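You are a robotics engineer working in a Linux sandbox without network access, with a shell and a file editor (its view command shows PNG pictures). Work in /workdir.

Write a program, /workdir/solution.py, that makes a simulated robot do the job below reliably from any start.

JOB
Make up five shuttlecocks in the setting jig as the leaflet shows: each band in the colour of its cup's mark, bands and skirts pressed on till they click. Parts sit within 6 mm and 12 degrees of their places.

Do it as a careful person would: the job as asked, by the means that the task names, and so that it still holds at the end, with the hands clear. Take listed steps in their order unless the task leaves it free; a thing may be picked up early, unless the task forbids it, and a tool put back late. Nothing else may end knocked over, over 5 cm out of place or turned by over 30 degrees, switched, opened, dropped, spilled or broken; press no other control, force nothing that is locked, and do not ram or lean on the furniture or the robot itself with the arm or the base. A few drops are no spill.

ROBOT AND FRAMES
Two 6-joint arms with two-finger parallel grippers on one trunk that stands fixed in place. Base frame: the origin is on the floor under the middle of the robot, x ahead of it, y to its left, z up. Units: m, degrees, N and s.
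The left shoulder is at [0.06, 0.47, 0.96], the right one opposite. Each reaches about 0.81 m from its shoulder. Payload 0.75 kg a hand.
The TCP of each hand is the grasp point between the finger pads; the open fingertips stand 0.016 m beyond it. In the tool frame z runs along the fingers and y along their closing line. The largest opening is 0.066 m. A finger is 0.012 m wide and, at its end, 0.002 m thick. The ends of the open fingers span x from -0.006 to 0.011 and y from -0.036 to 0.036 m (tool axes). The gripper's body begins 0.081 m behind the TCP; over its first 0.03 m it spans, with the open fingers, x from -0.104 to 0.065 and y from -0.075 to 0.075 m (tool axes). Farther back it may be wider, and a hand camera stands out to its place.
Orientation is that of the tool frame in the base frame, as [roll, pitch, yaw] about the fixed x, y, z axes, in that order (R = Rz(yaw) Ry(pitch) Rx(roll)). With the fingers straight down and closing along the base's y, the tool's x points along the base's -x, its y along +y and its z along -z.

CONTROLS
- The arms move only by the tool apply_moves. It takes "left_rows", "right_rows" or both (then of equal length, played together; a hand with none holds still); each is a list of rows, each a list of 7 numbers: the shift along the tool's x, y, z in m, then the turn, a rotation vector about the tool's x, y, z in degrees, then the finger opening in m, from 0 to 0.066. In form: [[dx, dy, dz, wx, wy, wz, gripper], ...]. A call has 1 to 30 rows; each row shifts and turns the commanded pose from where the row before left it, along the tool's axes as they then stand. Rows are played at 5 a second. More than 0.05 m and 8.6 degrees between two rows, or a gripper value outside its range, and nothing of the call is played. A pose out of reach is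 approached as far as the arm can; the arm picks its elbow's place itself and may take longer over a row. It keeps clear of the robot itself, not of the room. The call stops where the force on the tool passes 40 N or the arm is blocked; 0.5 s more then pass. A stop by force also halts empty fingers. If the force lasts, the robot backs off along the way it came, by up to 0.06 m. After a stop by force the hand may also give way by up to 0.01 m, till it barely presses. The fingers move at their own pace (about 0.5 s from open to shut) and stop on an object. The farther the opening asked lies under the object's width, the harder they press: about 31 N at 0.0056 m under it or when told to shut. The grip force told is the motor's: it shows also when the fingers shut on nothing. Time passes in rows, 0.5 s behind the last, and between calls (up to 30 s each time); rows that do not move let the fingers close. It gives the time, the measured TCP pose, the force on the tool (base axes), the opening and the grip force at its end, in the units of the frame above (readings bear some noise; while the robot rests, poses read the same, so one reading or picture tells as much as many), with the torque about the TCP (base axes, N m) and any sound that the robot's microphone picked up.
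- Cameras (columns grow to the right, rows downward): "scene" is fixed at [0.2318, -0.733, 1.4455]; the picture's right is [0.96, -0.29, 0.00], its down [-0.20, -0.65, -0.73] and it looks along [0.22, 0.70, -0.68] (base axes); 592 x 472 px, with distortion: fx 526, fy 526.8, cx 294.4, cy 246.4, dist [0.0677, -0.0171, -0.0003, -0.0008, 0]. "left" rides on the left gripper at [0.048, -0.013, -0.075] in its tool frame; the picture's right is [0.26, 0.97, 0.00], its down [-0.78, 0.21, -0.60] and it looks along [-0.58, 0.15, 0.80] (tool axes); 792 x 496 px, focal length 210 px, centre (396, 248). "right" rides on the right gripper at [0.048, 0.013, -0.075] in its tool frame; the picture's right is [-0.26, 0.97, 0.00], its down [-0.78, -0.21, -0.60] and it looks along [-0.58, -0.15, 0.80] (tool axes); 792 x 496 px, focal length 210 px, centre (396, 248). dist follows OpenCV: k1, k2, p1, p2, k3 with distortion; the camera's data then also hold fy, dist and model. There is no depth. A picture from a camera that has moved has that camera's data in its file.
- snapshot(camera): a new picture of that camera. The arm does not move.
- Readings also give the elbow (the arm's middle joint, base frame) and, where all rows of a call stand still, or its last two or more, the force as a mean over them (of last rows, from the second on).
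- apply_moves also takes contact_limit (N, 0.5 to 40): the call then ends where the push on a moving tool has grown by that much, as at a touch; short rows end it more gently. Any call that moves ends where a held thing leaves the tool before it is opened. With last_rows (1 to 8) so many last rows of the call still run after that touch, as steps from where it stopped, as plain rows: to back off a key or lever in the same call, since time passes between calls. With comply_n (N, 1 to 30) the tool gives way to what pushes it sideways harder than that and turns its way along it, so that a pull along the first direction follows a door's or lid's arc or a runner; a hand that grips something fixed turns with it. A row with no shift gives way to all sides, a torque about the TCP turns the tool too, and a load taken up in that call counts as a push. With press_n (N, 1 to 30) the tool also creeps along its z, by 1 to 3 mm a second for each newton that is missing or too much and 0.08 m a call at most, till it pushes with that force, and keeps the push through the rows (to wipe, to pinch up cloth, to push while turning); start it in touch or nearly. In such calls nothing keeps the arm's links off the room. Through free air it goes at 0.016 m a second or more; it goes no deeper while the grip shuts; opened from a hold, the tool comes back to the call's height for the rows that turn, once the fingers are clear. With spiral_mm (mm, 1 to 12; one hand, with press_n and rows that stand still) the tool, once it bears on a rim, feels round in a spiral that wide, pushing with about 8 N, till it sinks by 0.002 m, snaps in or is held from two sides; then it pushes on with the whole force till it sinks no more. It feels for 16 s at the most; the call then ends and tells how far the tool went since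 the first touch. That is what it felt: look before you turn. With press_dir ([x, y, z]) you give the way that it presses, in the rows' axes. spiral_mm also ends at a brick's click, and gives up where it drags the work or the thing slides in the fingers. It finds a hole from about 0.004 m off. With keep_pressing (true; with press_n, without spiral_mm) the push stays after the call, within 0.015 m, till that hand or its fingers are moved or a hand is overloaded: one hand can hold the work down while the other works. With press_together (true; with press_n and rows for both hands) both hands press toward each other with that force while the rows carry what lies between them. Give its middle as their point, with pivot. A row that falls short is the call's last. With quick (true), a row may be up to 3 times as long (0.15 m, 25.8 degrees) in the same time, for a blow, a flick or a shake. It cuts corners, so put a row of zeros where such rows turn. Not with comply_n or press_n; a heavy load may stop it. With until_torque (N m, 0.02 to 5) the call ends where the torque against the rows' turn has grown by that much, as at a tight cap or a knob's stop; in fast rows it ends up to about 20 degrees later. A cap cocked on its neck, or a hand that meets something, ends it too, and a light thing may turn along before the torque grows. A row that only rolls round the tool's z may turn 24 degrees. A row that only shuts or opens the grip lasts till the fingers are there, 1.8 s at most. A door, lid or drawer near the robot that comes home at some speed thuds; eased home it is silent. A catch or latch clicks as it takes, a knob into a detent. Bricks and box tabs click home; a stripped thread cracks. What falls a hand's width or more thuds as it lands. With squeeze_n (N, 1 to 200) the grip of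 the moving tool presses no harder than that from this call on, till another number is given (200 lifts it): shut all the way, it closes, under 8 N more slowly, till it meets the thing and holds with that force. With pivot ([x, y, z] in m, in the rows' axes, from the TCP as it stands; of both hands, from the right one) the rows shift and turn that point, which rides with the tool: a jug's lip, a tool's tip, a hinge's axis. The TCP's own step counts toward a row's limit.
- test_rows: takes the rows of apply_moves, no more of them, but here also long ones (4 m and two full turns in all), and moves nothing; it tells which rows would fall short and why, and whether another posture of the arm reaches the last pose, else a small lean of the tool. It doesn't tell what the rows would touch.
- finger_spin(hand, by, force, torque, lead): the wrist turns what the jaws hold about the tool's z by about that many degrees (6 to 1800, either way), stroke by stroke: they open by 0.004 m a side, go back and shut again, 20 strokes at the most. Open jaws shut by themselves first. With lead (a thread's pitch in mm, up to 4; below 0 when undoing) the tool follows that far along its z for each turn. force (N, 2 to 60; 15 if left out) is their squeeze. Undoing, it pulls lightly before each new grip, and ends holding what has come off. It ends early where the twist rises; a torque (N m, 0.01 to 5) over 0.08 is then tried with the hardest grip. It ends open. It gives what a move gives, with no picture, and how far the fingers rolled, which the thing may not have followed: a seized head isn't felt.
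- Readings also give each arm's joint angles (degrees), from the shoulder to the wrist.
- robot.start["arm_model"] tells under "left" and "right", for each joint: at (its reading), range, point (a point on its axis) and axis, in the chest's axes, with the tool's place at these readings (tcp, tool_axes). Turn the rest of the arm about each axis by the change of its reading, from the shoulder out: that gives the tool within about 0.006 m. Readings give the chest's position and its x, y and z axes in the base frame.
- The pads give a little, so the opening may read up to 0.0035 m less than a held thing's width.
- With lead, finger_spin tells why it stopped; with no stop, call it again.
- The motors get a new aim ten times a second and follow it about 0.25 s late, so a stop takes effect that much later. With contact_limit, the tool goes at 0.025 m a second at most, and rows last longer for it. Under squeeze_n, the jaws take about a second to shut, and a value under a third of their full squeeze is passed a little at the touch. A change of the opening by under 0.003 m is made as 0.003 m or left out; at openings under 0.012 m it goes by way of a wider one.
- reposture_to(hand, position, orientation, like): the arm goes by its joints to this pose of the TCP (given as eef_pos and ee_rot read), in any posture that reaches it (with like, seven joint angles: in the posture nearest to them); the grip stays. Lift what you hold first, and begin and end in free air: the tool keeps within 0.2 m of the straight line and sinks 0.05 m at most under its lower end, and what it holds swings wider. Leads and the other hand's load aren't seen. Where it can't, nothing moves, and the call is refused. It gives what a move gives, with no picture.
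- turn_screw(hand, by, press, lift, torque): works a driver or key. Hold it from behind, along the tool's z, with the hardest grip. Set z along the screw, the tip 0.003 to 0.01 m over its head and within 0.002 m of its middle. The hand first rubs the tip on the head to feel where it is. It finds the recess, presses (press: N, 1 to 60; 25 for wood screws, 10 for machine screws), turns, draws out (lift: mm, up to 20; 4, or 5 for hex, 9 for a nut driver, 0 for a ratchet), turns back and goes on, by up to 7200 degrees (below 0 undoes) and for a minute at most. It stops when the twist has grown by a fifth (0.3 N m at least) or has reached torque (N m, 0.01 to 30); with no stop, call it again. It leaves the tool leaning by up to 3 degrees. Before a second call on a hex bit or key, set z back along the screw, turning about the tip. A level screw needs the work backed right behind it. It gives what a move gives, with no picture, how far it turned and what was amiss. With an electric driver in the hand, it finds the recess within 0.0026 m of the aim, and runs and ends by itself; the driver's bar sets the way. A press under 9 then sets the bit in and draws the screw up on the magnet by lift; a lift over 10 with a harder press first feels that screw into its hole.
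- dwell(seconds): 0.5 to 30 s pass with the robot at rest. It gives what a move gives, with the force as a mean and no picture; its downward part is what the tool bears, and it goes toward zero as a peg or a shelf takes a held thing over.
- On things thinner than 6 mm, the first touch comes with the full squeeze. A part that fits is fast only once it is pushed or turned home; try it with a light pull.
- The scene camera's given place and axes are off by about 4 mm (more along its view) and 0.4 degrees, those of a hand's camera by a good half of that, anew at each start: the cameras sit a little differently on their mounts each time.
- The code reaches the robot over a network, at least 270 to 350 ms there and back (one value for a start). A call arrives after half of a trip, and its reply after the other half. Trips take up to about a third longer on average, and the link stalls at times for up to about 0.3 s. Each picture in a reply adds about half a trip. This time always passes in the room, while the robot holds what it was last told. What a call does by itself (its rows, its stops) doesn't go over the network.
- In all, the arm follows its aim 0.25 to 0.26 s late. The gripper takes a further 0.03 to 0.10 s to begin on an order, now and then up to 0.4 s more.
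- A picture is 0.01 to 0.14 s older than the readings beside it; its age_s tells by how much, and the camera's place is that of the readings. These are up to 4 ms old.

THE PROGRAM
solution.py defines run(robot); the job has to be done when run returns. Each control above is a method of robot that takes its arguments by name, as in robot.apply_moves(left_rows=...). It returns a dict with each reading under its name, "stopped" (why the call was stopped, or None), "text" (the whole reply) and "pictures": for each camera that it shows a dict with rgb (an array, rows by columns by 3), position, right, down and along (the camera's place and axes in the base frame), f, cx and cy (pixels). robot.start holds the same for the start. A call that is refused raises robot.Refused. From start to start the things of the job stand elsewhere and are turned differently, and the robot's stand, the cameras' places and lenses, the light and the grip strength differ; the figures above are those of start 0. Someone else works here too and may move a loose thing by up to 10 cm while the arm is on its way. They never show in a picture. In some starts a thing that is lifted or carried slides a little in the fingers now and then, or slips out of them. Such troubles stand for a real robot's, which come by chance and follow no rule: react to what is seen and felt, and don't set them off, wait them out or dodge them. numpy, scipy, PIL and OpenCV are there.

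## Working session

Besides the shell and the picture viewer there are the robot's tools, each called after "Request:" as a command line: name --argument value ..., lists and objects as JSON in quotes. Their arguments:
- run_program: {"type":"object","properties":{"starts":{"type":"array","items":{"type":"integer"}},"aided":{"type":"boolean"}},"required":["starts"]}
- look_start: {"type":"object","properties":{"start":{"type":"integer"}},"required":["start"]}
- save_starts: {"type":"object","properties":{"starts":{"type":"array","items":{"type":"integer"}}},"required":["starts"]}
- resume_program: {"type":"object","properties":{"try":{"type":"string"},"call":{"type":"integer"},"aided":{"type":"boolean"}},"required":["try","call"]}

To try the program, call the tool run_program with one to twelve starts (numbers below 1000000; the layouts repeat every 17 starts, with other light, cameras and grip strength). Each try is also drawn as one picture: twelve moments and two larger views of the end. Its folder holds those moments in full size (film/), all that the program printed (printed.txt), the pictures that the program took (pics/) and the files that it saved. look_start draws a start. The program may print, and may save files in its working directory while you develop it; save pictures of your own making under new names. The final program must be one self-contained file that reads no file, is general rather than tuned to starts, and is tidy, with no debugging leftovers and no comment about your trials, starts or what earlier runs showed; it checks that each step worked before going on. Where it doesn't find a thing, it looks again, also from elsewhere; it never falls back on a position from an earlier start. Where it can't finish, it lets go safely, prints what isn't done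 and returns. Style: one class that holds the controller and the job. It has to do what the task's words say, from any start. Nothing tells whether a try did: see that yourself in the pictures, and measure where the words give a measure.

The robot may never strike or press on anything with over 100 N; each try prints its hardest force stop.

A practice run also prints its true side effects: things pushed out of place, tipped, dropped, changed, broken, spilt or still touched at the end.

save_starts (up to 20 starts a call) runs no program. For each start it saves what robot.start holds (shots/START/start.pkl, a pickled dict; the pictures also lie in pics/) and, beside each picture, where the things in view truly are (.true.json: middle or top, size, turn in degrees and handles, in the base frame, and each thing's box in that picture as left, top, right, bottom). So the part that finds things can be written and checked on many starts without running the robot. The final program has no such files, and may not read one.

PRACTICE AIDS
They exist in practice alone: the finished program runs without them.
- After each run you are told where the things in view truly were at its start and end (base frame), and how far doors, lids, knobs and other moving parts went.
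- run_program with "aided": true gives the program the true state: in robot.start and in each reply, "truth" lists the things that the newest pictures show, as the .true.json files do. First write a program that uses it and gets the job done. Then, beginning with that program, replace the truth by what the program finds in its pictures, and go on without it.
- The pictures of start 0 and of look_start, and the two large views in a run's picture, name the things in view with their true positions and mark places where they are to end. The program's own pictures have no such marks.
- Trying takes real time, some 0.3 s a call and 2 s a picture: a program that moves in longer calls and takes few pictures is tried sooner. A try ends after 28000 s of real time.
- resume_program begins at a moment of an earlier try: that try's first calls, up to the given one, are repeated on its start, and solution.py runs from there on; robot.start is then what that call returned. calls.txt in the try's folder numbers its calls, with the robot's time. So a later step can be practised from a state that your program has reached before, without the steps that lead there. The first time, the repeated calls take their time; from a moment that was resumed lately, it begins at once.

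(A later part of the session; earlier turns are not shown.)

View /workdir/pics/m0.png

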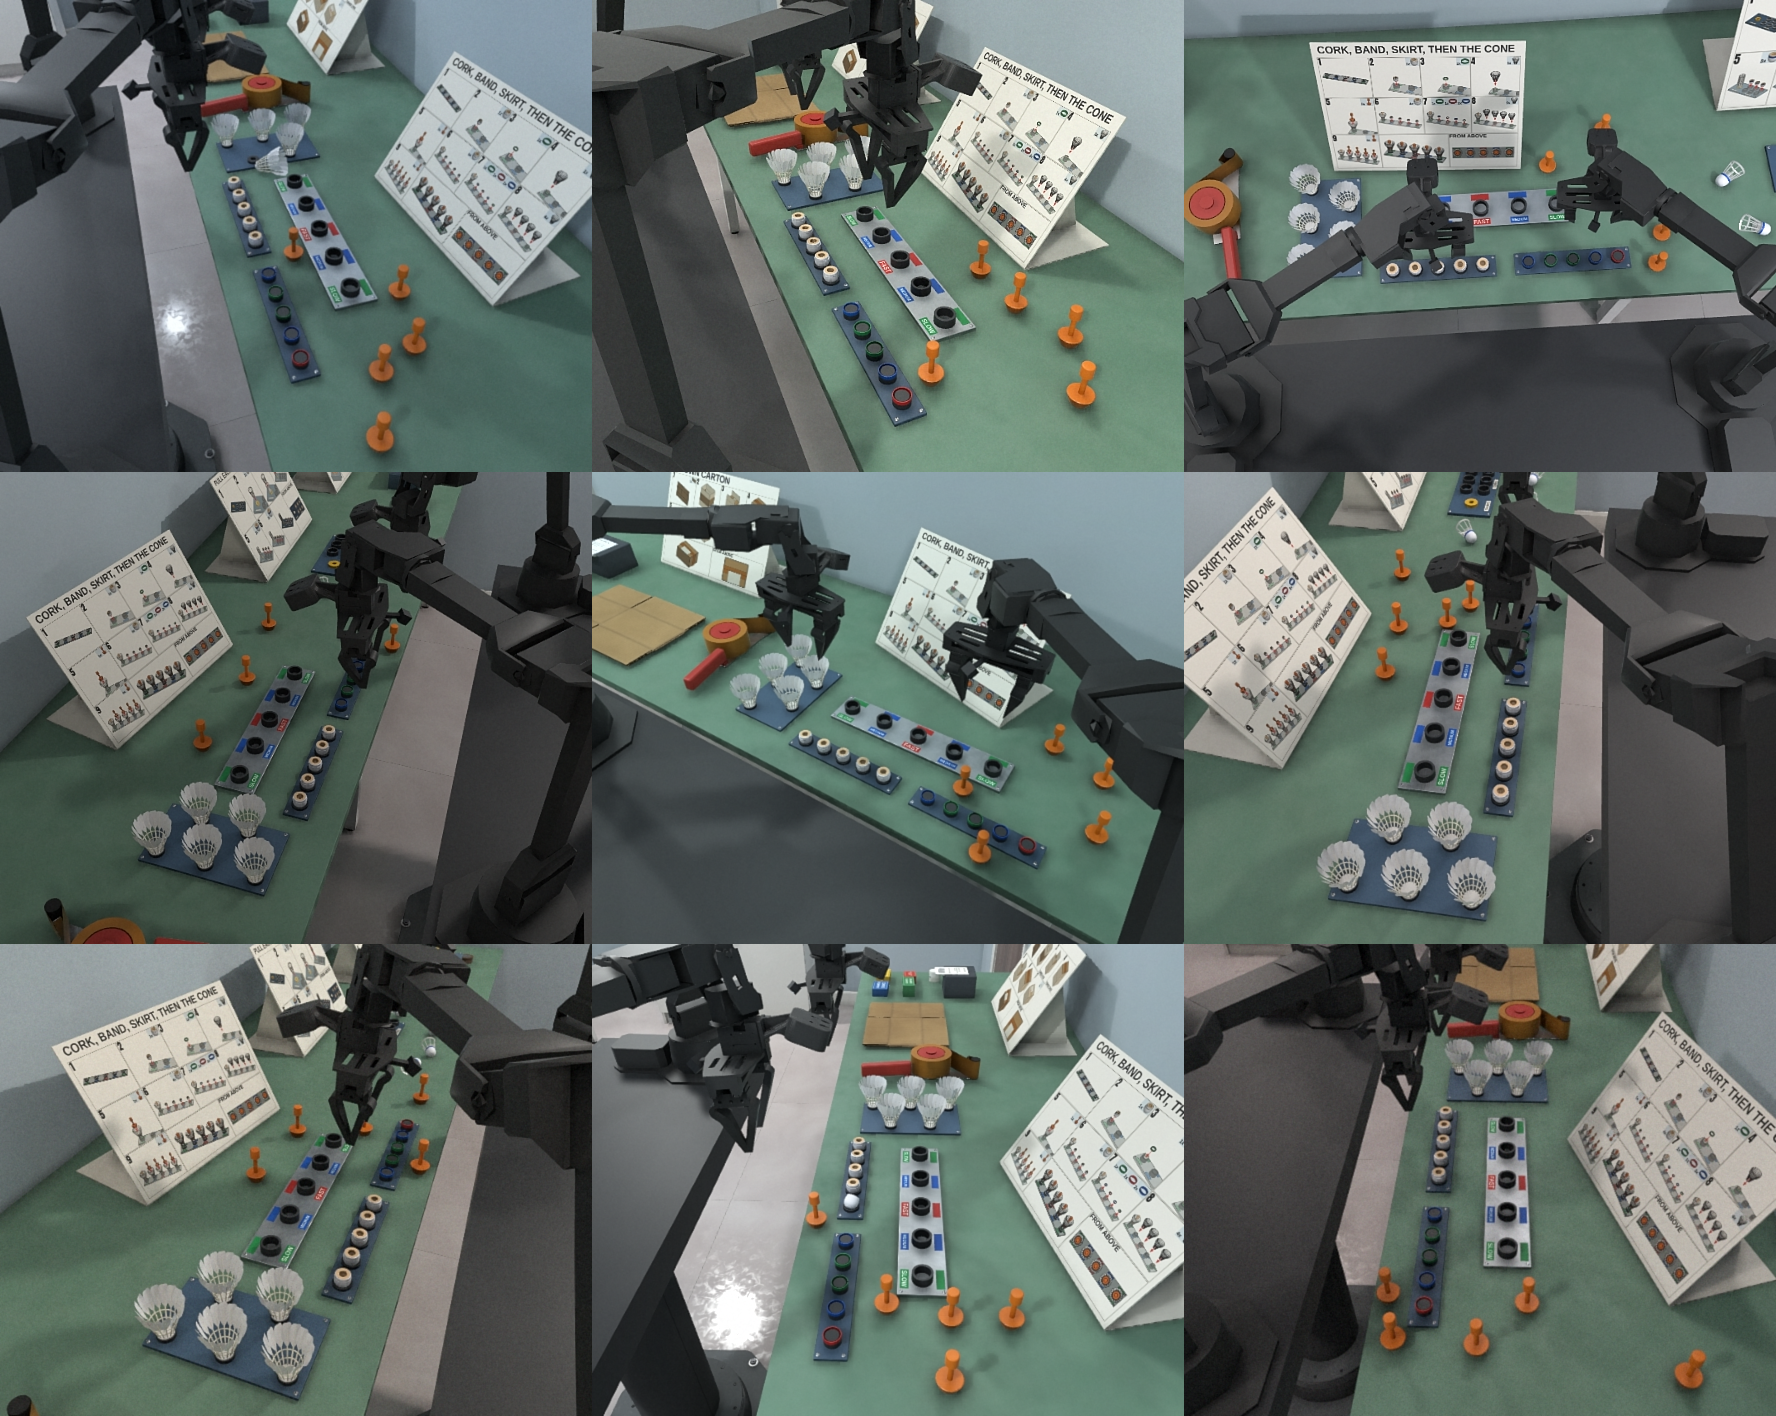

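View /workdir/pics/m1.png

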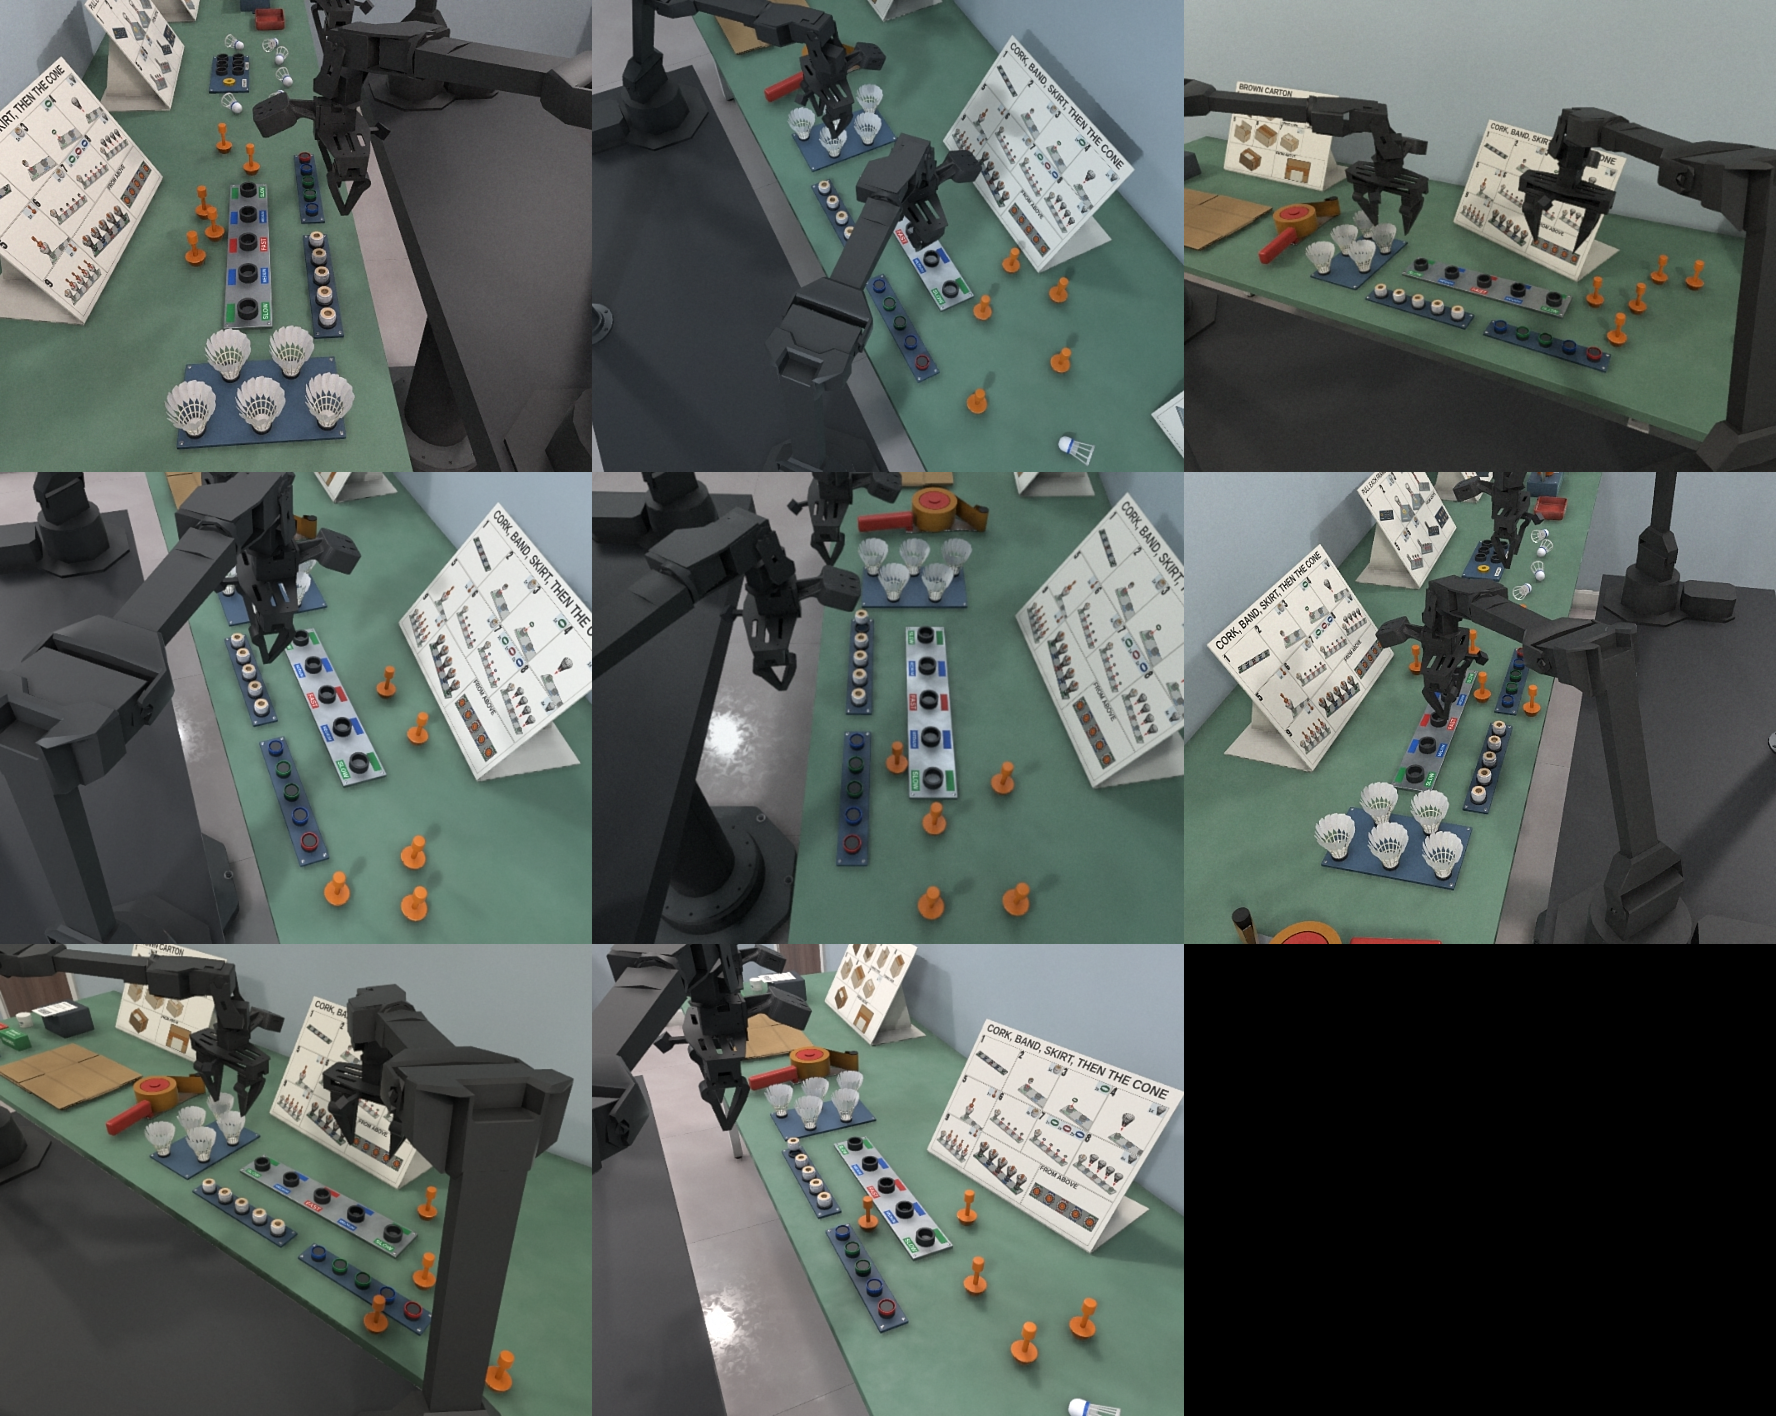

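```bash
cd /workdir; cat > tools_truth.py <<'E'
import json,sys,pickle,os
import numpy as np
ss=[int(a) for a in sys.argv[1:]] or range(17)
for s in ss:
    seen={}
    for c in ['scene','left','right']:
        for t in json.load(open(f'shots/{s}/pics/000_{c}.true.json'))['things']:
            seen[(t['name'],tuple(t['centre']))]=t
    d=pickle.load(open(f'shots/{s}/start.pkl','rb'))
    red=[t for t in seen.values() if t['name'].startswith('red')][0]['centre']
    o=np.array(red)-[0,-.266,0.759]
    print('START',s,'org',o.round(3), 'chest',d['chest axes'][0])
    out={}
    for k in sorted(seen):
        t=seen[k]; c=(np.array(t['centre'])-o)
        out.setdefault(t['name'].split()[-1],[]).append('(%d,%d,%d%s)'%(*np.round(c*1000),'' if t['tilt']==0 else ' T%d y%d'%(t['tilt'],t['yaw'])))
    for k,v in out.items(): print('    ',k,' '.join(v))
E
python3 tools_truth.py | grep -v "band (0,-74,759) (0,-170,759) (0,-266,759)" | grep -v "cork (0,24,757) (0,72,757) (0,120,757) (0,168,757) (0,216,757)" | grep -v "skirt (20,392,781) (65,308,781) (155,308,781)"
python3 -c "
from PIL import Image
a=Image.open('/workdir/shots/2/pics/000_scene.png').crop((115,30,355,180)).resize((1440,900),Image.LANCZOS); a.save('/workdir/pics/leaf.png')
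"
```

```text
START 0 org [0.385 0.    0.   ] chest [1.0, 0.0, 0.0]
     skirt (20,392,781) (93,265,760 T72 y47) (155,308,781)
     cone (61,-29,775) (65,-420,775) (112,-321,775) (183,-290,775) (211,-178,775)
START 1 org [ 0.335 -0.05   0.   ] chest [1.0, 0.0004, 0.0]
     cone (57,-241,775) (228,-355,775) (250,-58,775) (257,-159,775) (287,-258,775)
START 2 org [ 0.335 -0.05   0.   ] chest [1.0, 0.0004, 0.0]
     cone (-20,-347,775) (48,-367,775) (114,-369,775) (224,-137,775) (305,-270,775)
START 3 org [0.435 0.05  0.   ] chest [1.0, 0.0, 0.0]
     cone (-58,-327,775) (15,-374,775) (228,-101,775) (234,126,775) (257,-326,775)
START 4 org [ 0.335 -0.05   0.   ] chest [1.0, 0.0, 0.0]
     cone (-55,-204,775) (56,-119,775) (88,-358,775) (216,-336,775) (253,-229,775)
START 5 org [ 0.335 -0.05   0.   ] chest [1.0, 0.0004, 0.0]
     cone (123,-263,775) (161,-197,775) (254,-34,775) (259,-169,775) (295,-351,775)
START 6 org [ 0.335 -0.1    0.   ] chest [1.0, 0.0004, 0.0]
     cone (-54,-127,775) (-4,-404,775) (85,-223,775) (217,-166,775) (235,13,775)
START 7 org [0.435 0.05  0.   ] chest [1.0, 0.0, 0.0]
     cork (0,24,759 T59 y-177) (0,72,757) (0,120,757) (0,168,757) (0,216,757)
     cone (-59,-17,775) (75,-202,775) (163,-324,775) (171,-223,775) (260,-221,775)
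START 8 org [ 0.335 -0.05   0.   ] chest [1.0, 0.0, 0.0]
     cork (0,24,757) (0,72,757) (0,168,757) (0,216,757) (1,121,758)
     cone (-59,-242,775) (-40,-321,775) (83,-328,775) (160,-254,775) (382,-366,775)
START 9 org [ 0.335 -0.05   0.   ] chest [1.0, 0.0004, 0.0]
     cone (123,-237,775) (188,-330,775) (195,-15,775) (219,-84,775) (227,53,775)
START 10 org [ 0.335 -0.05   0.   ] chest [1.0, 0.0004, 0.0]
     cork (0,24,757) (0,72,757) (0,119,758 T1 y-96) (0,168,757) (0,216,757)
     cone (54,-384,775) (164,-222,775) (241,-385,775) (276,-153,775) (325,-256,775)
START 11 org [0.385 0.    0.   ] chest [1.0, 0.0, 0.0]
     cone (67,-296,775) (169,-229,775) (183,-316,775) (314,-345,775) (324,-420,775)
START 12 org [ 0.335 -0.05   0.   ] chest [1.0, 0.0, 0.0]
     cone (14,-354,775) (113,-407,775) (145,-336,775) (245,1,775) (255,-121,775)
START 13 org [0.435 0.05  0.   ] chest [1.0, 0.0004, 0.0]
     cork (-1,229,763) (0,24,757) (0,72,757) (0,120,757) (0,168,757)
     cone (70,-119,775) (118,-359,775) (128,-230,775) (240,-352,775) (245,-157,775)
START 14 org [ 0.335 -0.05   0.   ] chest [1.0, 0.0, 0.0]
     cone (-54,-62,775) (23,-390,775) (59,-86,775) (118,-248,775) (230,-155,775)
START 15 org [ 0.335 -0.05   0.   ] chest [1.0, 0.0, 0.0]
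     cone (-56,-233,775) (-23,-413,775) (71,-246,775) (230,-163,775) (419,-209,775)
START 16 org [0.435 0.05  0.   ] chest [1.0, 0.0, 0.0]
     cork (0,24,757) (0,72,757) (0,120,757) (0,168,757) (2,229,763)
     cone (54,-66,775) (148,-417,775) (152,-280,775) (230,-126,775) (253,-417,775)
```

View /workdir/pics/leaf.png

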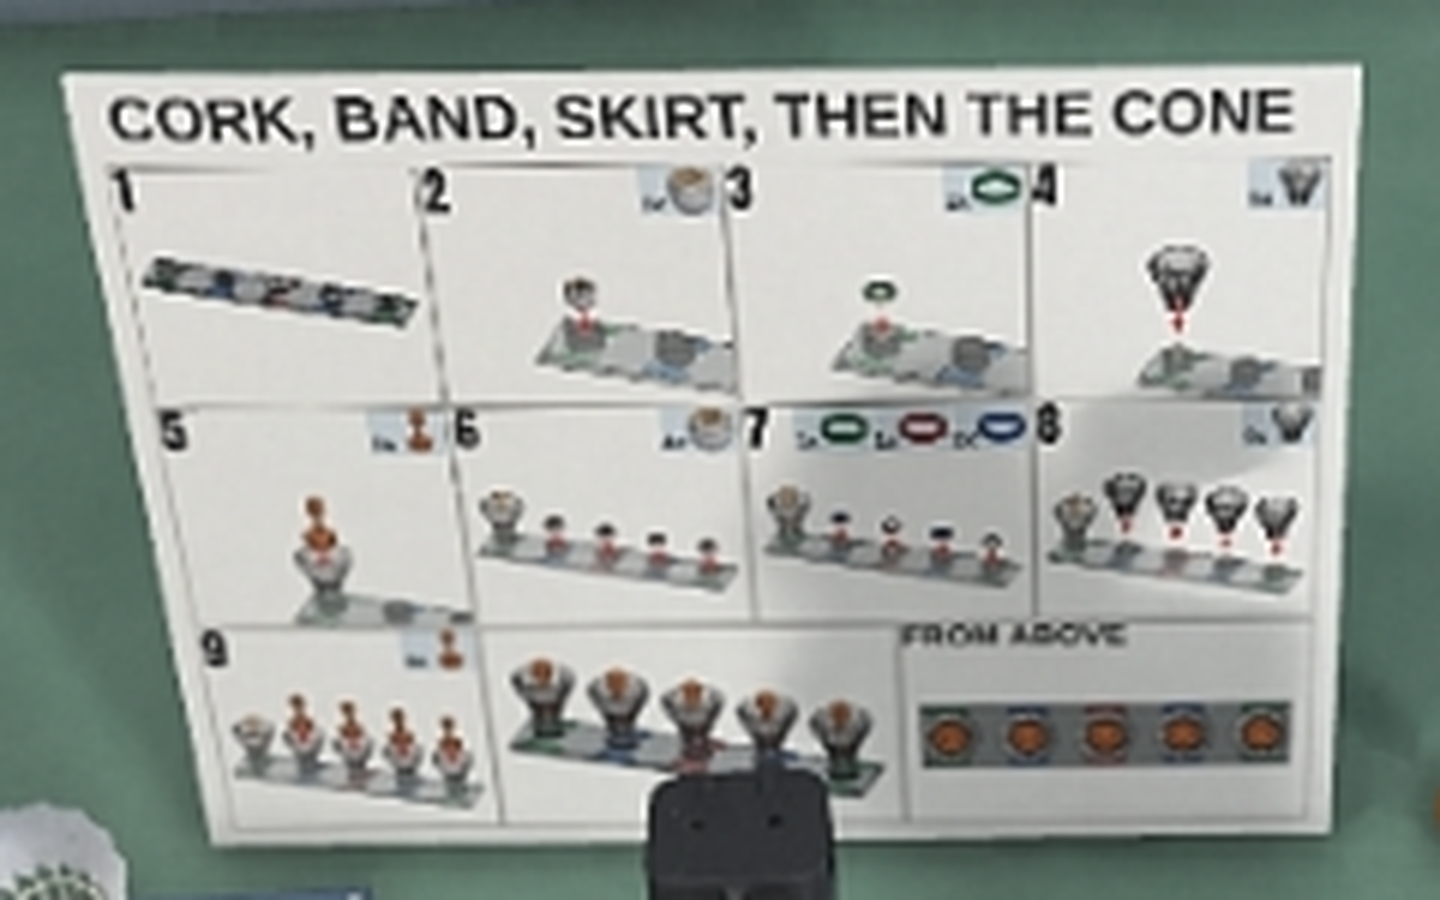

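Request:
look_start --start 7

```text
clock: 0.0
left_eef_pos: [0.3848, 0.2816, 1.0032]
left_ee_rot: [179.6, -0.6, 179.9]
left_wrist_force: [-0.4, -0.2, 0.3]
left_moment: [-0.02, 0.04, 0.01]
left_width: 0.0659
left_grasp_force: 0.0
left_joint angles: [30.1, 4.4, 0.0, 95.4, 0.0, 80.9, 30.0]
left_elbow: [0.1311, 0.4289, 1.254]
right_eef_pos: [0.3356, -0.1053, 1.0346]
right_ee_rot: [-179.3, -0.8, -179.7]
right_wrist_force: [0.1, -0.2, -0.4]
right_moment: [-0.03, -0.03, -0.03]
right_width: 0.0659
right_grasp_force: 0.0
right_joint angles: [52.8, 20.6, 0.0, 66.7, 0.2, 93.8, 52.5]
right_elbow: [0.1572, -0.342, 1.22]
chest position: [-0.0001, -0.0001, 0.96]
chest axes: [[1.0, 0.0, 0.0], [0.0, 1.0, 0.0], [0.0, 0.0, 1.0]]
pictures: runs/002_start7/pics/000_scene.png, runs/002_start7/pics/000_right.png, runs/002_start7/pics/000_left.png
```

View /workdir/runs/002_start7/pics/000_scene.png

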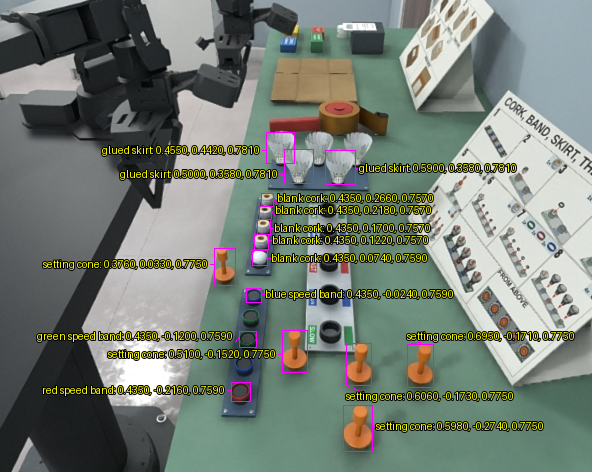

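View /workdir/shots/7/pics/000_left.png

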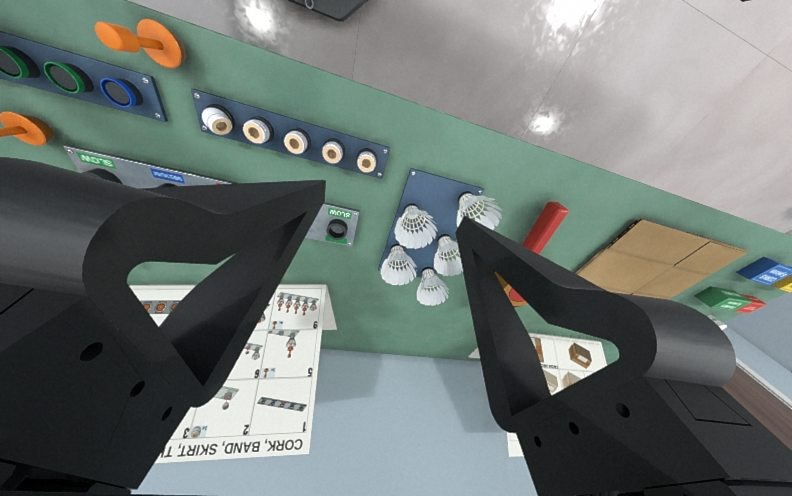

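Request:
save_starts --starts '[17,18,19,20,21,22,23,24,25,26,27,28,29,30,31,32,33,34,41,51]'

```text
shots/17: start.pkl, pics/000_scene.true.json, pics/000_right.true.json, pics/000_left.true.json
shots/18: start.pkl, pics/000_scene.true.json, pics/000_right.true.json, pics/000_left.true.json
shots/19: start.pkl, pics/000_scene.true.json, pics/000_right.true.json, pics/000_left.true.json
shots/20: start.pkl, pics/000_scene.true.json, pics/000_right.true.json, pics/000_left.true.json
shots/21: start.pkl, pics/000_scene.true.json, pics/000_right.true.json, pics/000_left.true.json
shots/22: start.pkl, pics/000_scene.true.json, pics/000_right.true.json, pics/000_left.true.json
shots/23: start.pkl, pics/000_scene.true.json, pics/000_right.true.json, pics/000_left.true.json
shots/24: start.pkl, pics/000_scene.true.json, pics/000_right.true.json, pics/000_left.true.json
shots/25: start.pkl, pics/000_scene.true.json, pics/000_right.true.json, pics/000_left.true.json
shots/26: start.pkl, pics/000_scene.true.json, pics/000_right.true.json, pics/000_left.true.json
shots/27: start.pkl, pics/000_scene.true.json, pics/000_right.true.json, pics/000_left.true.json
shots/28: start.pkl, pics/000_scene.true.json, pics/000_right.true.json, pics/000_left.true.json
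shots/29: start.pkl, pics/000_scene.true.json, pics/000_right.true.json, pics/000_left.true.json
shots/30: start.pkl, pics/000_scene.true.json, pics/000_right.true.json, pics/000_left.true.json
shots/31: start.pkl, pics/000_scene.true.json, pics/000_right.true.json, pics/000_left.true.json
shots/32: start.pkl, pics/000_scene.true.json, pics/000_right.true.json, pics/000_left.true.json
shots/33: start.pkl, pics/000_scene.true.json, pics/000_right.true.json, pics/000_left.true.json
shots/34: start.pkl, pics/000_scene.true.json, pics/000_right.true.json, pics/000_left.true.json
shots/41: start.pkl, pics/000_scene.true.json, pics/000_right.true.json, pics/000_left.true.json
shots/51: start.pkl, pics/000_scene.true.json, pics/000_right.true.json, pics/000_left.true.json
```

```bash
cd /workdir; python3 tools_truth.py 17 18 19 20 21 22 23 24 25 26 27 28 29 30 31 32 33 34 41 51| grep -v "band (0,-74,759) (0,-170,759) (0,-266,759)" | grep -v "cork (0,24,757) (0,72,757) (0,120,757) (0,168,757) (0,216,757)" | grep -v "skirt (20,392,781) (65,308,781) (155,308,781)"; python3 -c "
import pickle
for s in [0,17,34,51,7,24,41]:
    d=pickle.load(open(f'/workdir/shots/{s}/start.pkl','rb'))
    print(s,d['left_eef_pos'],d['right_eef_pos'],d['pictures']['scene']['position'],d['pictures']['scene']['f'],d['pictures']['scene']['dist'], d['pictures']['left'].keys())
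"
```

```text
START 17 org [0.385 0.    0.   ] chest [1.0, 0.0004, 0.0]
     skirt (20,392,781) (93,265,760 T72 y47) (155,308,781)
     cone (61,-29,775) (65,-420,775) (112,-321,775) (183,-290,775) (211,-177,775)
START 18 org [ 0.335 -0.05   0.   ] chest [1.0, 0.0, 0.0]
     cone (57,-241,775) (227,-355,775) (250,-58,775) (256,-159,775) (287,-258,775)
START 19 org [ 0.335 -0.05   0.   ] chest [1.0, 0.0004, 0.0]
     cone (-20,-347,775) (48,-367,775) (114,-369,775) (224,-137,775) (305,-270,775)
START 20 org [0.435 0.05  0.   ] chest [1.0, 0.0, 0.0]
     cone (-58,-327,775) (15,-374,775) (228,-101,775) (234,126,775) (257,-326,775)
START 21 org [ 0.335 -0.05   0.   ] chest [1.0, 0.0004, 0.0]
     cone (-55,-204,775) (56,-119,775) (88,-358,775) (217,-336,775) (253,-229,775)
START 22 org [ 0.335 -0.05   0.   ] chest [1.0, 0.0, 0.0]
     cone (123,-263,775) (161,-197,775) (254,-34,775) (259,-169,775) (294,-351,775)
START 23 org [ 0.335 -0.1    0.   ] chest [1.0, 0.0, 0.0]
     cone (-54,-127,775) (-4,-404,775) (84,-224,775) (217,-166,775) (235,13,775)
START 24 org [0.435 0.05  0.   ] chest [1.0, 0.0004, 0.0]
     cork (0,25,759 T59 y-177) (0,72,757) (0,120,757) (0,168,757) (0,216,757)
     cone (-59,-17,775) (75,-202,775) (163,-324,775) (171,-223,775) (260,-221,775)
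START 25 org [ 0.335 -0.05   0.   ] chest [1.0, 0.0, 0.0]
     cork (0,24,757) (0,72,757) (0,168,757) (0,216,757) (1,121,758)
     cone (-59,-242,775) (-40,-321,775) (83,-328,775) (160,-254,775) (382,-366,775)
START 26 org [ 0.335 -0.05   0.   ] chest [1.0, 0.0, 0.0]
     cone (123,-237,775) (188,-331,775) (195,-15,775) (219,-84,775) (227,52,775)
START 27 org [ 0.335 -0.05   0.   ] chest [1.0, 0.0, 0.0]
     cork (0,24,757) (0,72,757) (0,119,758 T1 y-96) (0,168,757) (0,216,757)
     cone (54,-384,775) (163,-222,775) (240,-386,775) (276,-153,775) (325,-257,775)
START 28 org [0.385 0.    0.   ] chest [1.0, 0.0, 0.0]
     cone (67,-296,775) (169,-229,775) (183,-316,775) (314,-345,775) (324,-420,775)
START 29 org [ 0.335 -0.05   0.   ] chest [1.0, 0.0, 0.0]
     cone (14,-354,775) (113,-407,775) (145,-336,775) (245,1,775) (255,-121,775)
START 30 org [0.435 0.05  0.   ] chest [1.0, 0.0, 0.0]
     cork (-1,229,763) (0,24,757) (0,72,757) (0,120,757) (0,168,757)
     cone (70,-119,775) (118,-359,775) (128,-230,775) (240,-352,775) (245,-157,775)
START 31 org [ 0.335 -0.05   0.   ] chest [1.0, 0.0, 0.0]
     cone (-54,-62,775) (23,-390,775) (59,-86,775) (118,-248,775) (230,-155,775)
START 32 org [ 0.335 -0.05   0.   ] chest [1.0, 0.0, 0.0]
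     cone (-56,-233,775) (-23,-413,775) (71,-246,775) (230,-163,775) (419,-209,775)
START 33 org [0.435 0.05  0.   ] chest [1.0, 0.0004, 0.0]
     cork (0,24,757) (0,72,757) (0,120,757) (0,168,757) (2,229,763)
     cone (54,-66,775) (148,-417,775) (152,-279,775) (230,-126,775) (253,-417,775)
START 34 org [0.385 0.    0.   ] chest [1.0, 0.0004, 0.0]
     skirt (20,392,781) (93,265,760 T72 y47) (155,308,781)
     cone (61,-29,775) (65,-420,775) (112,-321,775) (183,-290,775) (211,-177,775)
START 41 org [0.435 0.05  0.   ] chest [1.0, 0.0, 0.0]
     cork (0,24,759 T59 y-177) (0,72,757) (0,120,757) (0,168,757) (0,216,757)
     cone (-59,-17,775) (75,-202,775) (163,-324,775) (171,-223,775) (260,-221,775)
START 51 org [0.385 0.    0.   ] chest [1.0, 0.0, 0.0]
     skirt (20,392,781) (93,265,760 T72 y47) (155,308,781)
     cone (61,-29,775) (65,-420,775) (112,-321,775) (183,-290,775) (211,-178,775)
0 [0.3176, 0.1546, 1.0285] [0.2721, -0.0968, 1.056] [ 0.2318 -0.733   1.4455] 526.0 [ 0.0677 -0.0171 -0.0003 -0.0008  0.    ] dict_keys(['position', 'right', 'down', 'along', 'f', 'cx', 'cy', 'age_s', 'rgb'])
17 [0.3199, 0.1504, 1.0523] [0.2717, -0.097, 1.0557] [ 0.1475 -0.6567  1.5034] 537.8 [ 0.0677 -0.0171 -0.0003 -0.0008  0.    ] dict_keys(['position', 'right', 'down', 'along', 'f', 'cx', 'cy', 'age_s', 'rgb'])
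34 [0.3663, 0.2003, 1.0025] [0.264, -0.1166, 1.0702] [ 0.2118 -0.5454  1.6317] 532.2 [ 0.0677 -0.0171 -0.0003 -0.0008  0.    ] dict_keys(['position', 'right', 'down', 'along', 'f', 'cx', 'cy', 'age_s', 'rgb'])
51 [0.3675, 0.198, 1.0354] [0.3381, -0.1003, 1.01] [ 0.3694 -0.8056  1.3683] 524.0 [ 0.0677 -0.0171 -0.0003 -0.0008  0.    ] dict_keys(['position', 'right', 'down', 'along', 'f', 'cx', 'cy', 'age_s', 'rgb'])
7 [0.3848, 0.2816, 1.0032] [0.3356, -0.1053, 1.0346] [ 0.5318 -0.6516  1.3876] 515.3 [ 0.0677 -0.0171 -0.0003 -0.0008  0.    ] dict_keys(['position', 'right', 'down', 'along', 'f', 'cx', 'cy', 'age_s', 'rgb'])
24 [0.3657, 0.2563, 1.0821] [0.3396, -0.0913, 1.0183] [ 0.5219 -0.6485  1.3929] 514.8 [ 0.0677 -0.0171 -0.0003 -0.0008  0.    ] dict_keys(['position', 'right', 'down', 'along', 'f', 'cx', 'cy', 'age_s', 'rgb'])
41 [0.3698, 0.193, 0.9932] [0.2727, -0.0918, 1.072] [ 0.416  -0.5475  1.5183] 528.7 [ 0.0677 -0.0171 -0.0003 -0.0008  0.    ] dict_keys(['position', 'right', 'down', 'along', 'f', 'cx', 'cy', 'age_s', 'rgb'])
```

```bash
mkdir -p /workdir/dev; cd /workdir; cat > dev/base.py <<'E'
import numpy as np, pickle, time
from scipy.spatial.transform import Rotation as Rot
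DOWN=np.diag([-1.,1,-1])
def rz(a): return Rot.from_euler('z',a,degrees=True).as_matrix()
def ry(a): return Rot.from_euler('y',a,degrees=True).as_matrix()
def rx(a): return Rot.from_euler('x',a,degrees=True).as_matrix()
class B:
    def __init__(s,robot):
        s.r=robot; s.last=robot.start; s.log=[]; s.n=0
        s.cmd={h:s.pose(h) for h in('left','right')}
        s.grip={h:min(.066,s.last[h+'_width']) for h in('left','right')}
    def pose(s,h):
        return np.array(s.last[h+'_eef_pos']),Rot.from_euler('xyz',s.last[h+'_ee_rot'],degrees=True).as_matrix()
    def rows(s,h,p,R,g,step=.03,turn=8,hold=0):
        p0,R0=s.cmd[h]; p=np.array(p,float)
        rv=Rot.from_matrix(R0.T@R).as_rotvec()
        n=max(1,int(np.ceil(max(np.linalg.norm(p-p0)/step,np.degrees(np.linalg.norm(rv))/turn))))
        rows=[];Rc=R0
        for i in range(n):
            rows.append([*(Rc.T@(p-p0)/n),*np.degrees(rv/n),g]); Rc=Rc@Rot.from_rotvec(rv/n).as_matrix()
        rows+=[[0,0,0,0,0,0,g]]*hold
        return [[float(v) for v in r] for r in rows]
    def go(s,h,p=None,R=None,g=None,step=.03,hold=0,tag='',**kw):
        p=s.cmd[h][0] if p is None else np.array(p,float)
        R=s.cmd[h][1] if R is None else R
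        g=s.grip[h] if g is None else g
        rows=s.rows(h,p,R,g,step,hold=hold)
        t=time.time()
        for i in range(0,len(rows),30):
            s.last=s.r.apply_moves(**{h+'_rows':rows[i:i+30]},**kw)
        s.cmd[h]=(p,R); s.grip[h]=g
        s.show(h,tag)
        return s.last
    def show(s,h,tag=''):
        p,R=s.cmd[h]; q,Q=s.pose(h); L=s.last
        print(tag,h,'t=%.1f'%L['clock'],'pos',(q*1000).round(1),'err',((q-p)*1000).round(1),'rot',np.degrees(Rot.from_matrix(Q@R.T).as_rotvec()).round(1),'F',L[h+'_wrist_force'],'w',L[h+'_width'],L[h+'_grasp_force'],L['stopped'],list(L.get('pictures',{})), [l for l in L['text'].split('\n') if not l.startswith(('left_','right_','clock','chest'))])
        s.log.append(dict(kind='move',hand=h,tag=tag,cmd=(p,R),res={k:v for k,v in L.items() if k!='pictures'}))
    def snap(s,c,tag=''):
        r=s.r.snapshot(camera=c)
        s.log.append(dict(kind='snap',cam=c,tag=tag,res=r,last={k:v for k,v in s.last.items() if k!='pictures'}))
        return r
    def save(s):
        pickle.dump(s.log,open('log.pkl','wb'))
E
cat dev/base.py > solution.py; cat >> solution.py <<'E'
def run(robot):
    b=B(robot)
    print([a for a in dir(robot) if not a.startswith('_')])
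    print(robot.start.get('truth'))
    red=[t for t in robot.start['truth'] if t['name'].startswith('red')][0]['centre'] if isinstance(robot.start['truth'],list) else None
    o=np.array(red)-[0,-.266,0.759]
    try:
        r=b.go('right',o+[0,-.25,.95],DOWN); print(r['text']); print(r.keys())
        r=b.snap('right','a'); print(r['text'],r.keys())
        b.go('left',o+[.2,.12,.95],ry(-25)@DOWN); b.snap('left','leaf')
        b.go('left',o+[.2,.06,.92],ry(-25)@DOWN); b.snap('left','leaf'); b.snap('scene')
        b.go('left',o+[.13,.06,.90],DOWN); b.snap('left','jig')
        b.go('left',o+[.13,.06,.82],DOWN); b.snap('left','jig')
        b.go('left',o+[.0,.12,.82],DOWN); b.snap('left','cork'); b.snap('scene')
        b.go('left',hold=2);b.go('left',hold=2)
        for d in [[1,0,0],[0,1,0],[0,0,1]]:
            for sg in (1,-1):
                for i in range(6): b.go('left',b.cmd['left'][0]+np.array(d)*.002*sg,tag='step')
        b.go('left',o+[.0,.12,.90],DOWN)
        b.go('left',o+[.065,.308,.90],DOWN); b.snap('left','skirt')
        b.go('left',o+[.065,.308,.85],DOWN); b.snap('left','skirt')
        b.go('left',o+[.065,.308,.95],DOWN)
        b.go('right',o+[0,-.12,.9],DOWN); b.snap('right','band')
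        b.go('right',o+[0,-.12,.81],DOWN); b.snap('right','band'); b.snap('scene')
        b.go('right',g=.03,hold=2); b.snap('right','band')
        b.go('right',g=.0,hold=2); b.snap('right','band'); b.snap('scene')
        b.go('right',o+[0,-.12,.95],DOWN)
    finally: b.save()
E
```

```text
(no output)
```

Request:
run_program --starts '[1]' --aided true

```text
start 1: the program ran to its end; ended at 72 s after 69 calls; force stops 0; side effects: none; picture: runs/004_start1/film.png
truly, at the start (base frame, m): blank cork middle [0.335, 0.166, 0.757], turned -90.0 degrees; setting cone middle [0.592, -0.209, 0.775], turned -96.0 degrees; blank cork middle [0.335, 0.118, 0.757], turned -90.0 degrees; setting cone middle [0.392, -0.291, 0.775], turned -61.0 degrees; blank cork middle [0.335, 0.07, 0.757], turned -90.0 degrees; setting cone middle [0.563, -0.405, 0.775], turned 138.0 degrees; blank cork middle [0.335, 0.022, 0.757], turned -90.0 degrees; setting cone middle [0.585, -0.108, 0.775], turned 31.0 degrees; blank cork middle [0.335, -0.026, 0.757], turned -90.0 degrees; setting cone middle [0.622, -0.308, 0.775], turned -14.0 degrees; green speed band middle [0.335, -0.22, 0.759], turned 90.0 degrees; glued skirt middle [0.4, 0.258, 0.781], turned 90.0 degrees; blue speed band middle [0.335, -0.124, 0.759], turned 90.0 degrees; glued skirt middle [0.49, 0.258, 0.781], turned 90.0 degrees; red speed band middle [0.335, -0.316, 0.759], turned 90.0 degrees; glued skirt middle [0.355, 0.342, 0.781], turned 90.0 degrees
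truly, at the end (base frame, m): blank cork middle [0.335, 0.166, 0.757], turned -90.0 degrees; setting cone middle [0.592, -0.209, 0.775], turned -96.0 degrees; blank cork middle [0.335, 0.118, 0.757], turned -90.0 degrees; setting cone middle [0.392, -0.291, 0.775], turned -61.0 degrees; blank cork middle [0.335, 0.07, 0.757], turned -90.0 degrees; setting cone middle [0.563, -0.405, 0.775], turned 138.0 degrees; blank cork middle [0.335, 0.022, 0.757], turned -90.0 degrees; setting cone middle [0.585, -0.108, 0.775], turned 31.0 degrees; blank cork middle [0.335, -0.026, 0.757], turned -90.0 degrees; setting cone middle [0.622, -0.308, 0.775], turned -14.0 degrees; green speed band middle [0.335, -0.22, 0.759], turned 90.0 degrees; glued skirt middle [0.4, 0.258, 0.781], turned 90.0 degrees; blue speed band middle [0.335, -0.124, 0.759], turned 90.0 degrees; glued skirt middle [0.49, 0.258, 0.781], turned 90.0 degrees; red speed band middle [0.335, -0.316, 0.759], turned 90.0 degrees; glued skirt middle [0.355, 0.342, 0.781], turned 90.0 degrees
.0]"]
step left t=50.6 pos [399.2 100.2 814. ] err [ 64.2  30.2 -12. ] rot [  0.7 -15.   -0.1] F [0.9, -0.4, -1.3] w 0.066 0.1 None [] ["left joints allow a turn about the tool's z of: [230.0, -110.0]"]
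step left t=51.6 pos [399.7  99.6 814. ] err [ 64.7  29.6 -10. ] rot [  0.5 -15.1  -0.1] F [-2.4, 1.6, 0.1] w 0.066 0.0 None [] ["left joints allow a turn about the tool's z of: [230.0, -110.0]"]
step left t=52.7 pos [399.9  98.7 814.4] err [64.9 28.7 -7.6] rot [  0.2 -15.2  -0.2] F [-3.2, 3.7, 0.8] w 0.066 0.0 None [] ["left joints allow a turn about the tool's z of: [230.0, -110.0]"]
step left t=53.7 pos [400.2  98.2 814.5] err [65.2 28.2 -5.5] rot [  0.1 -15.3  -0.1] F [-6.2, 6.2, 3.2] w 0.066 0.1 None [] ["left joints allow a turn about the tool's z of: [230.0, -110.0]"]
 left t=55.1 pos [381.  101.8 877.2] err [ 46.   31.8 -22.8] rot [  1.1 -14.8   0. ] F [0.6, -0.8, -6.3] w 0.066 0.1 None [] ["left joints allow a turn about the tool's z of: [230.0, -110.0]"]
 left t=57.3 pos [443.6 287.6 899.8] err [43.6 29.6 -0.2] rot [  0.  -14.7   0.2] F [9.8, -5.7, -2.2] w 0.066 0.1 None [] ["left joints allow a turn about the tool's z of: [210.0, -140.0]"]
 left t=59.0 pos [456.3 282.8 864.2] err [56.3 24.8 14.2] rot [ -0.8 -15.8  -0. ] F [1.1, -2.1, 4.3] w 0.066 0.0 None [] ["left joints allow a turn about the tool's z of: [210.0, -140.0]"]
 left t=61.1 pos [428.2 290.7 946. ] err [28.2 32.7 -4. ] rot [  0.2 -14.3   0.2] F [0.6, 0.2, -6.3] w 0.066 0.1 None [] ["left joints allow a turn about the tool's z of: [200.0, -140.0]"]
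 right t=62.9 pos [ 336.3 -174.1  900.8] err [ 1.3 -4.1  0.8] rot [-0.4  0.2 -0.1] F [-5.6, -6.0, -0.2] w 0.066 0.2 None [] ["right joints allow a turn about the tool's z of: [120.0, -220.0]"]
 right t=64.9 pos [ 341.6 -169.9  817. ] err [6.6 0.1 7. ] rot [ 0.2 -0.5 -0.3] F [1.7, 1.9, 4.1] w 0.066 0.0 None [] ["right joints allow a turn about the tool's z of: [120.0, -220.0]"]
 right t=67.4 pos [ 341.1 -170.3  815.4] err [ 6.1 -0.3  5.4] rot [ 0.2 -0.5 -0.3] F [0.9, -0.2, 3.8] w 0.0301 0.1 None [] ["right joints allow a turn about the tool's z of: [120.0, -220.0]"]
 right t=69.5 pos [ 341.  -170.2  815.4] err [ 6.  -0.2  5.4] rot [ 0.2 -0.5 -0.3] F [1.5, 0.1, 3.3] w 0.0 26.2 None [] ["right joints allow a turn about the tool's z of: [120.0, -220.0]"]
 right t=72.2 pos [ 332.9 -171.9  937.5] err [ -2.1  -1.9 -12.5] rot [-1.   0.8 -0.3] F [0.8, 0.3, -5.9] w 0.0 26.1 None [] ["right joints allow a turn about the tool's z of: [120.0, -220.0]"]
```

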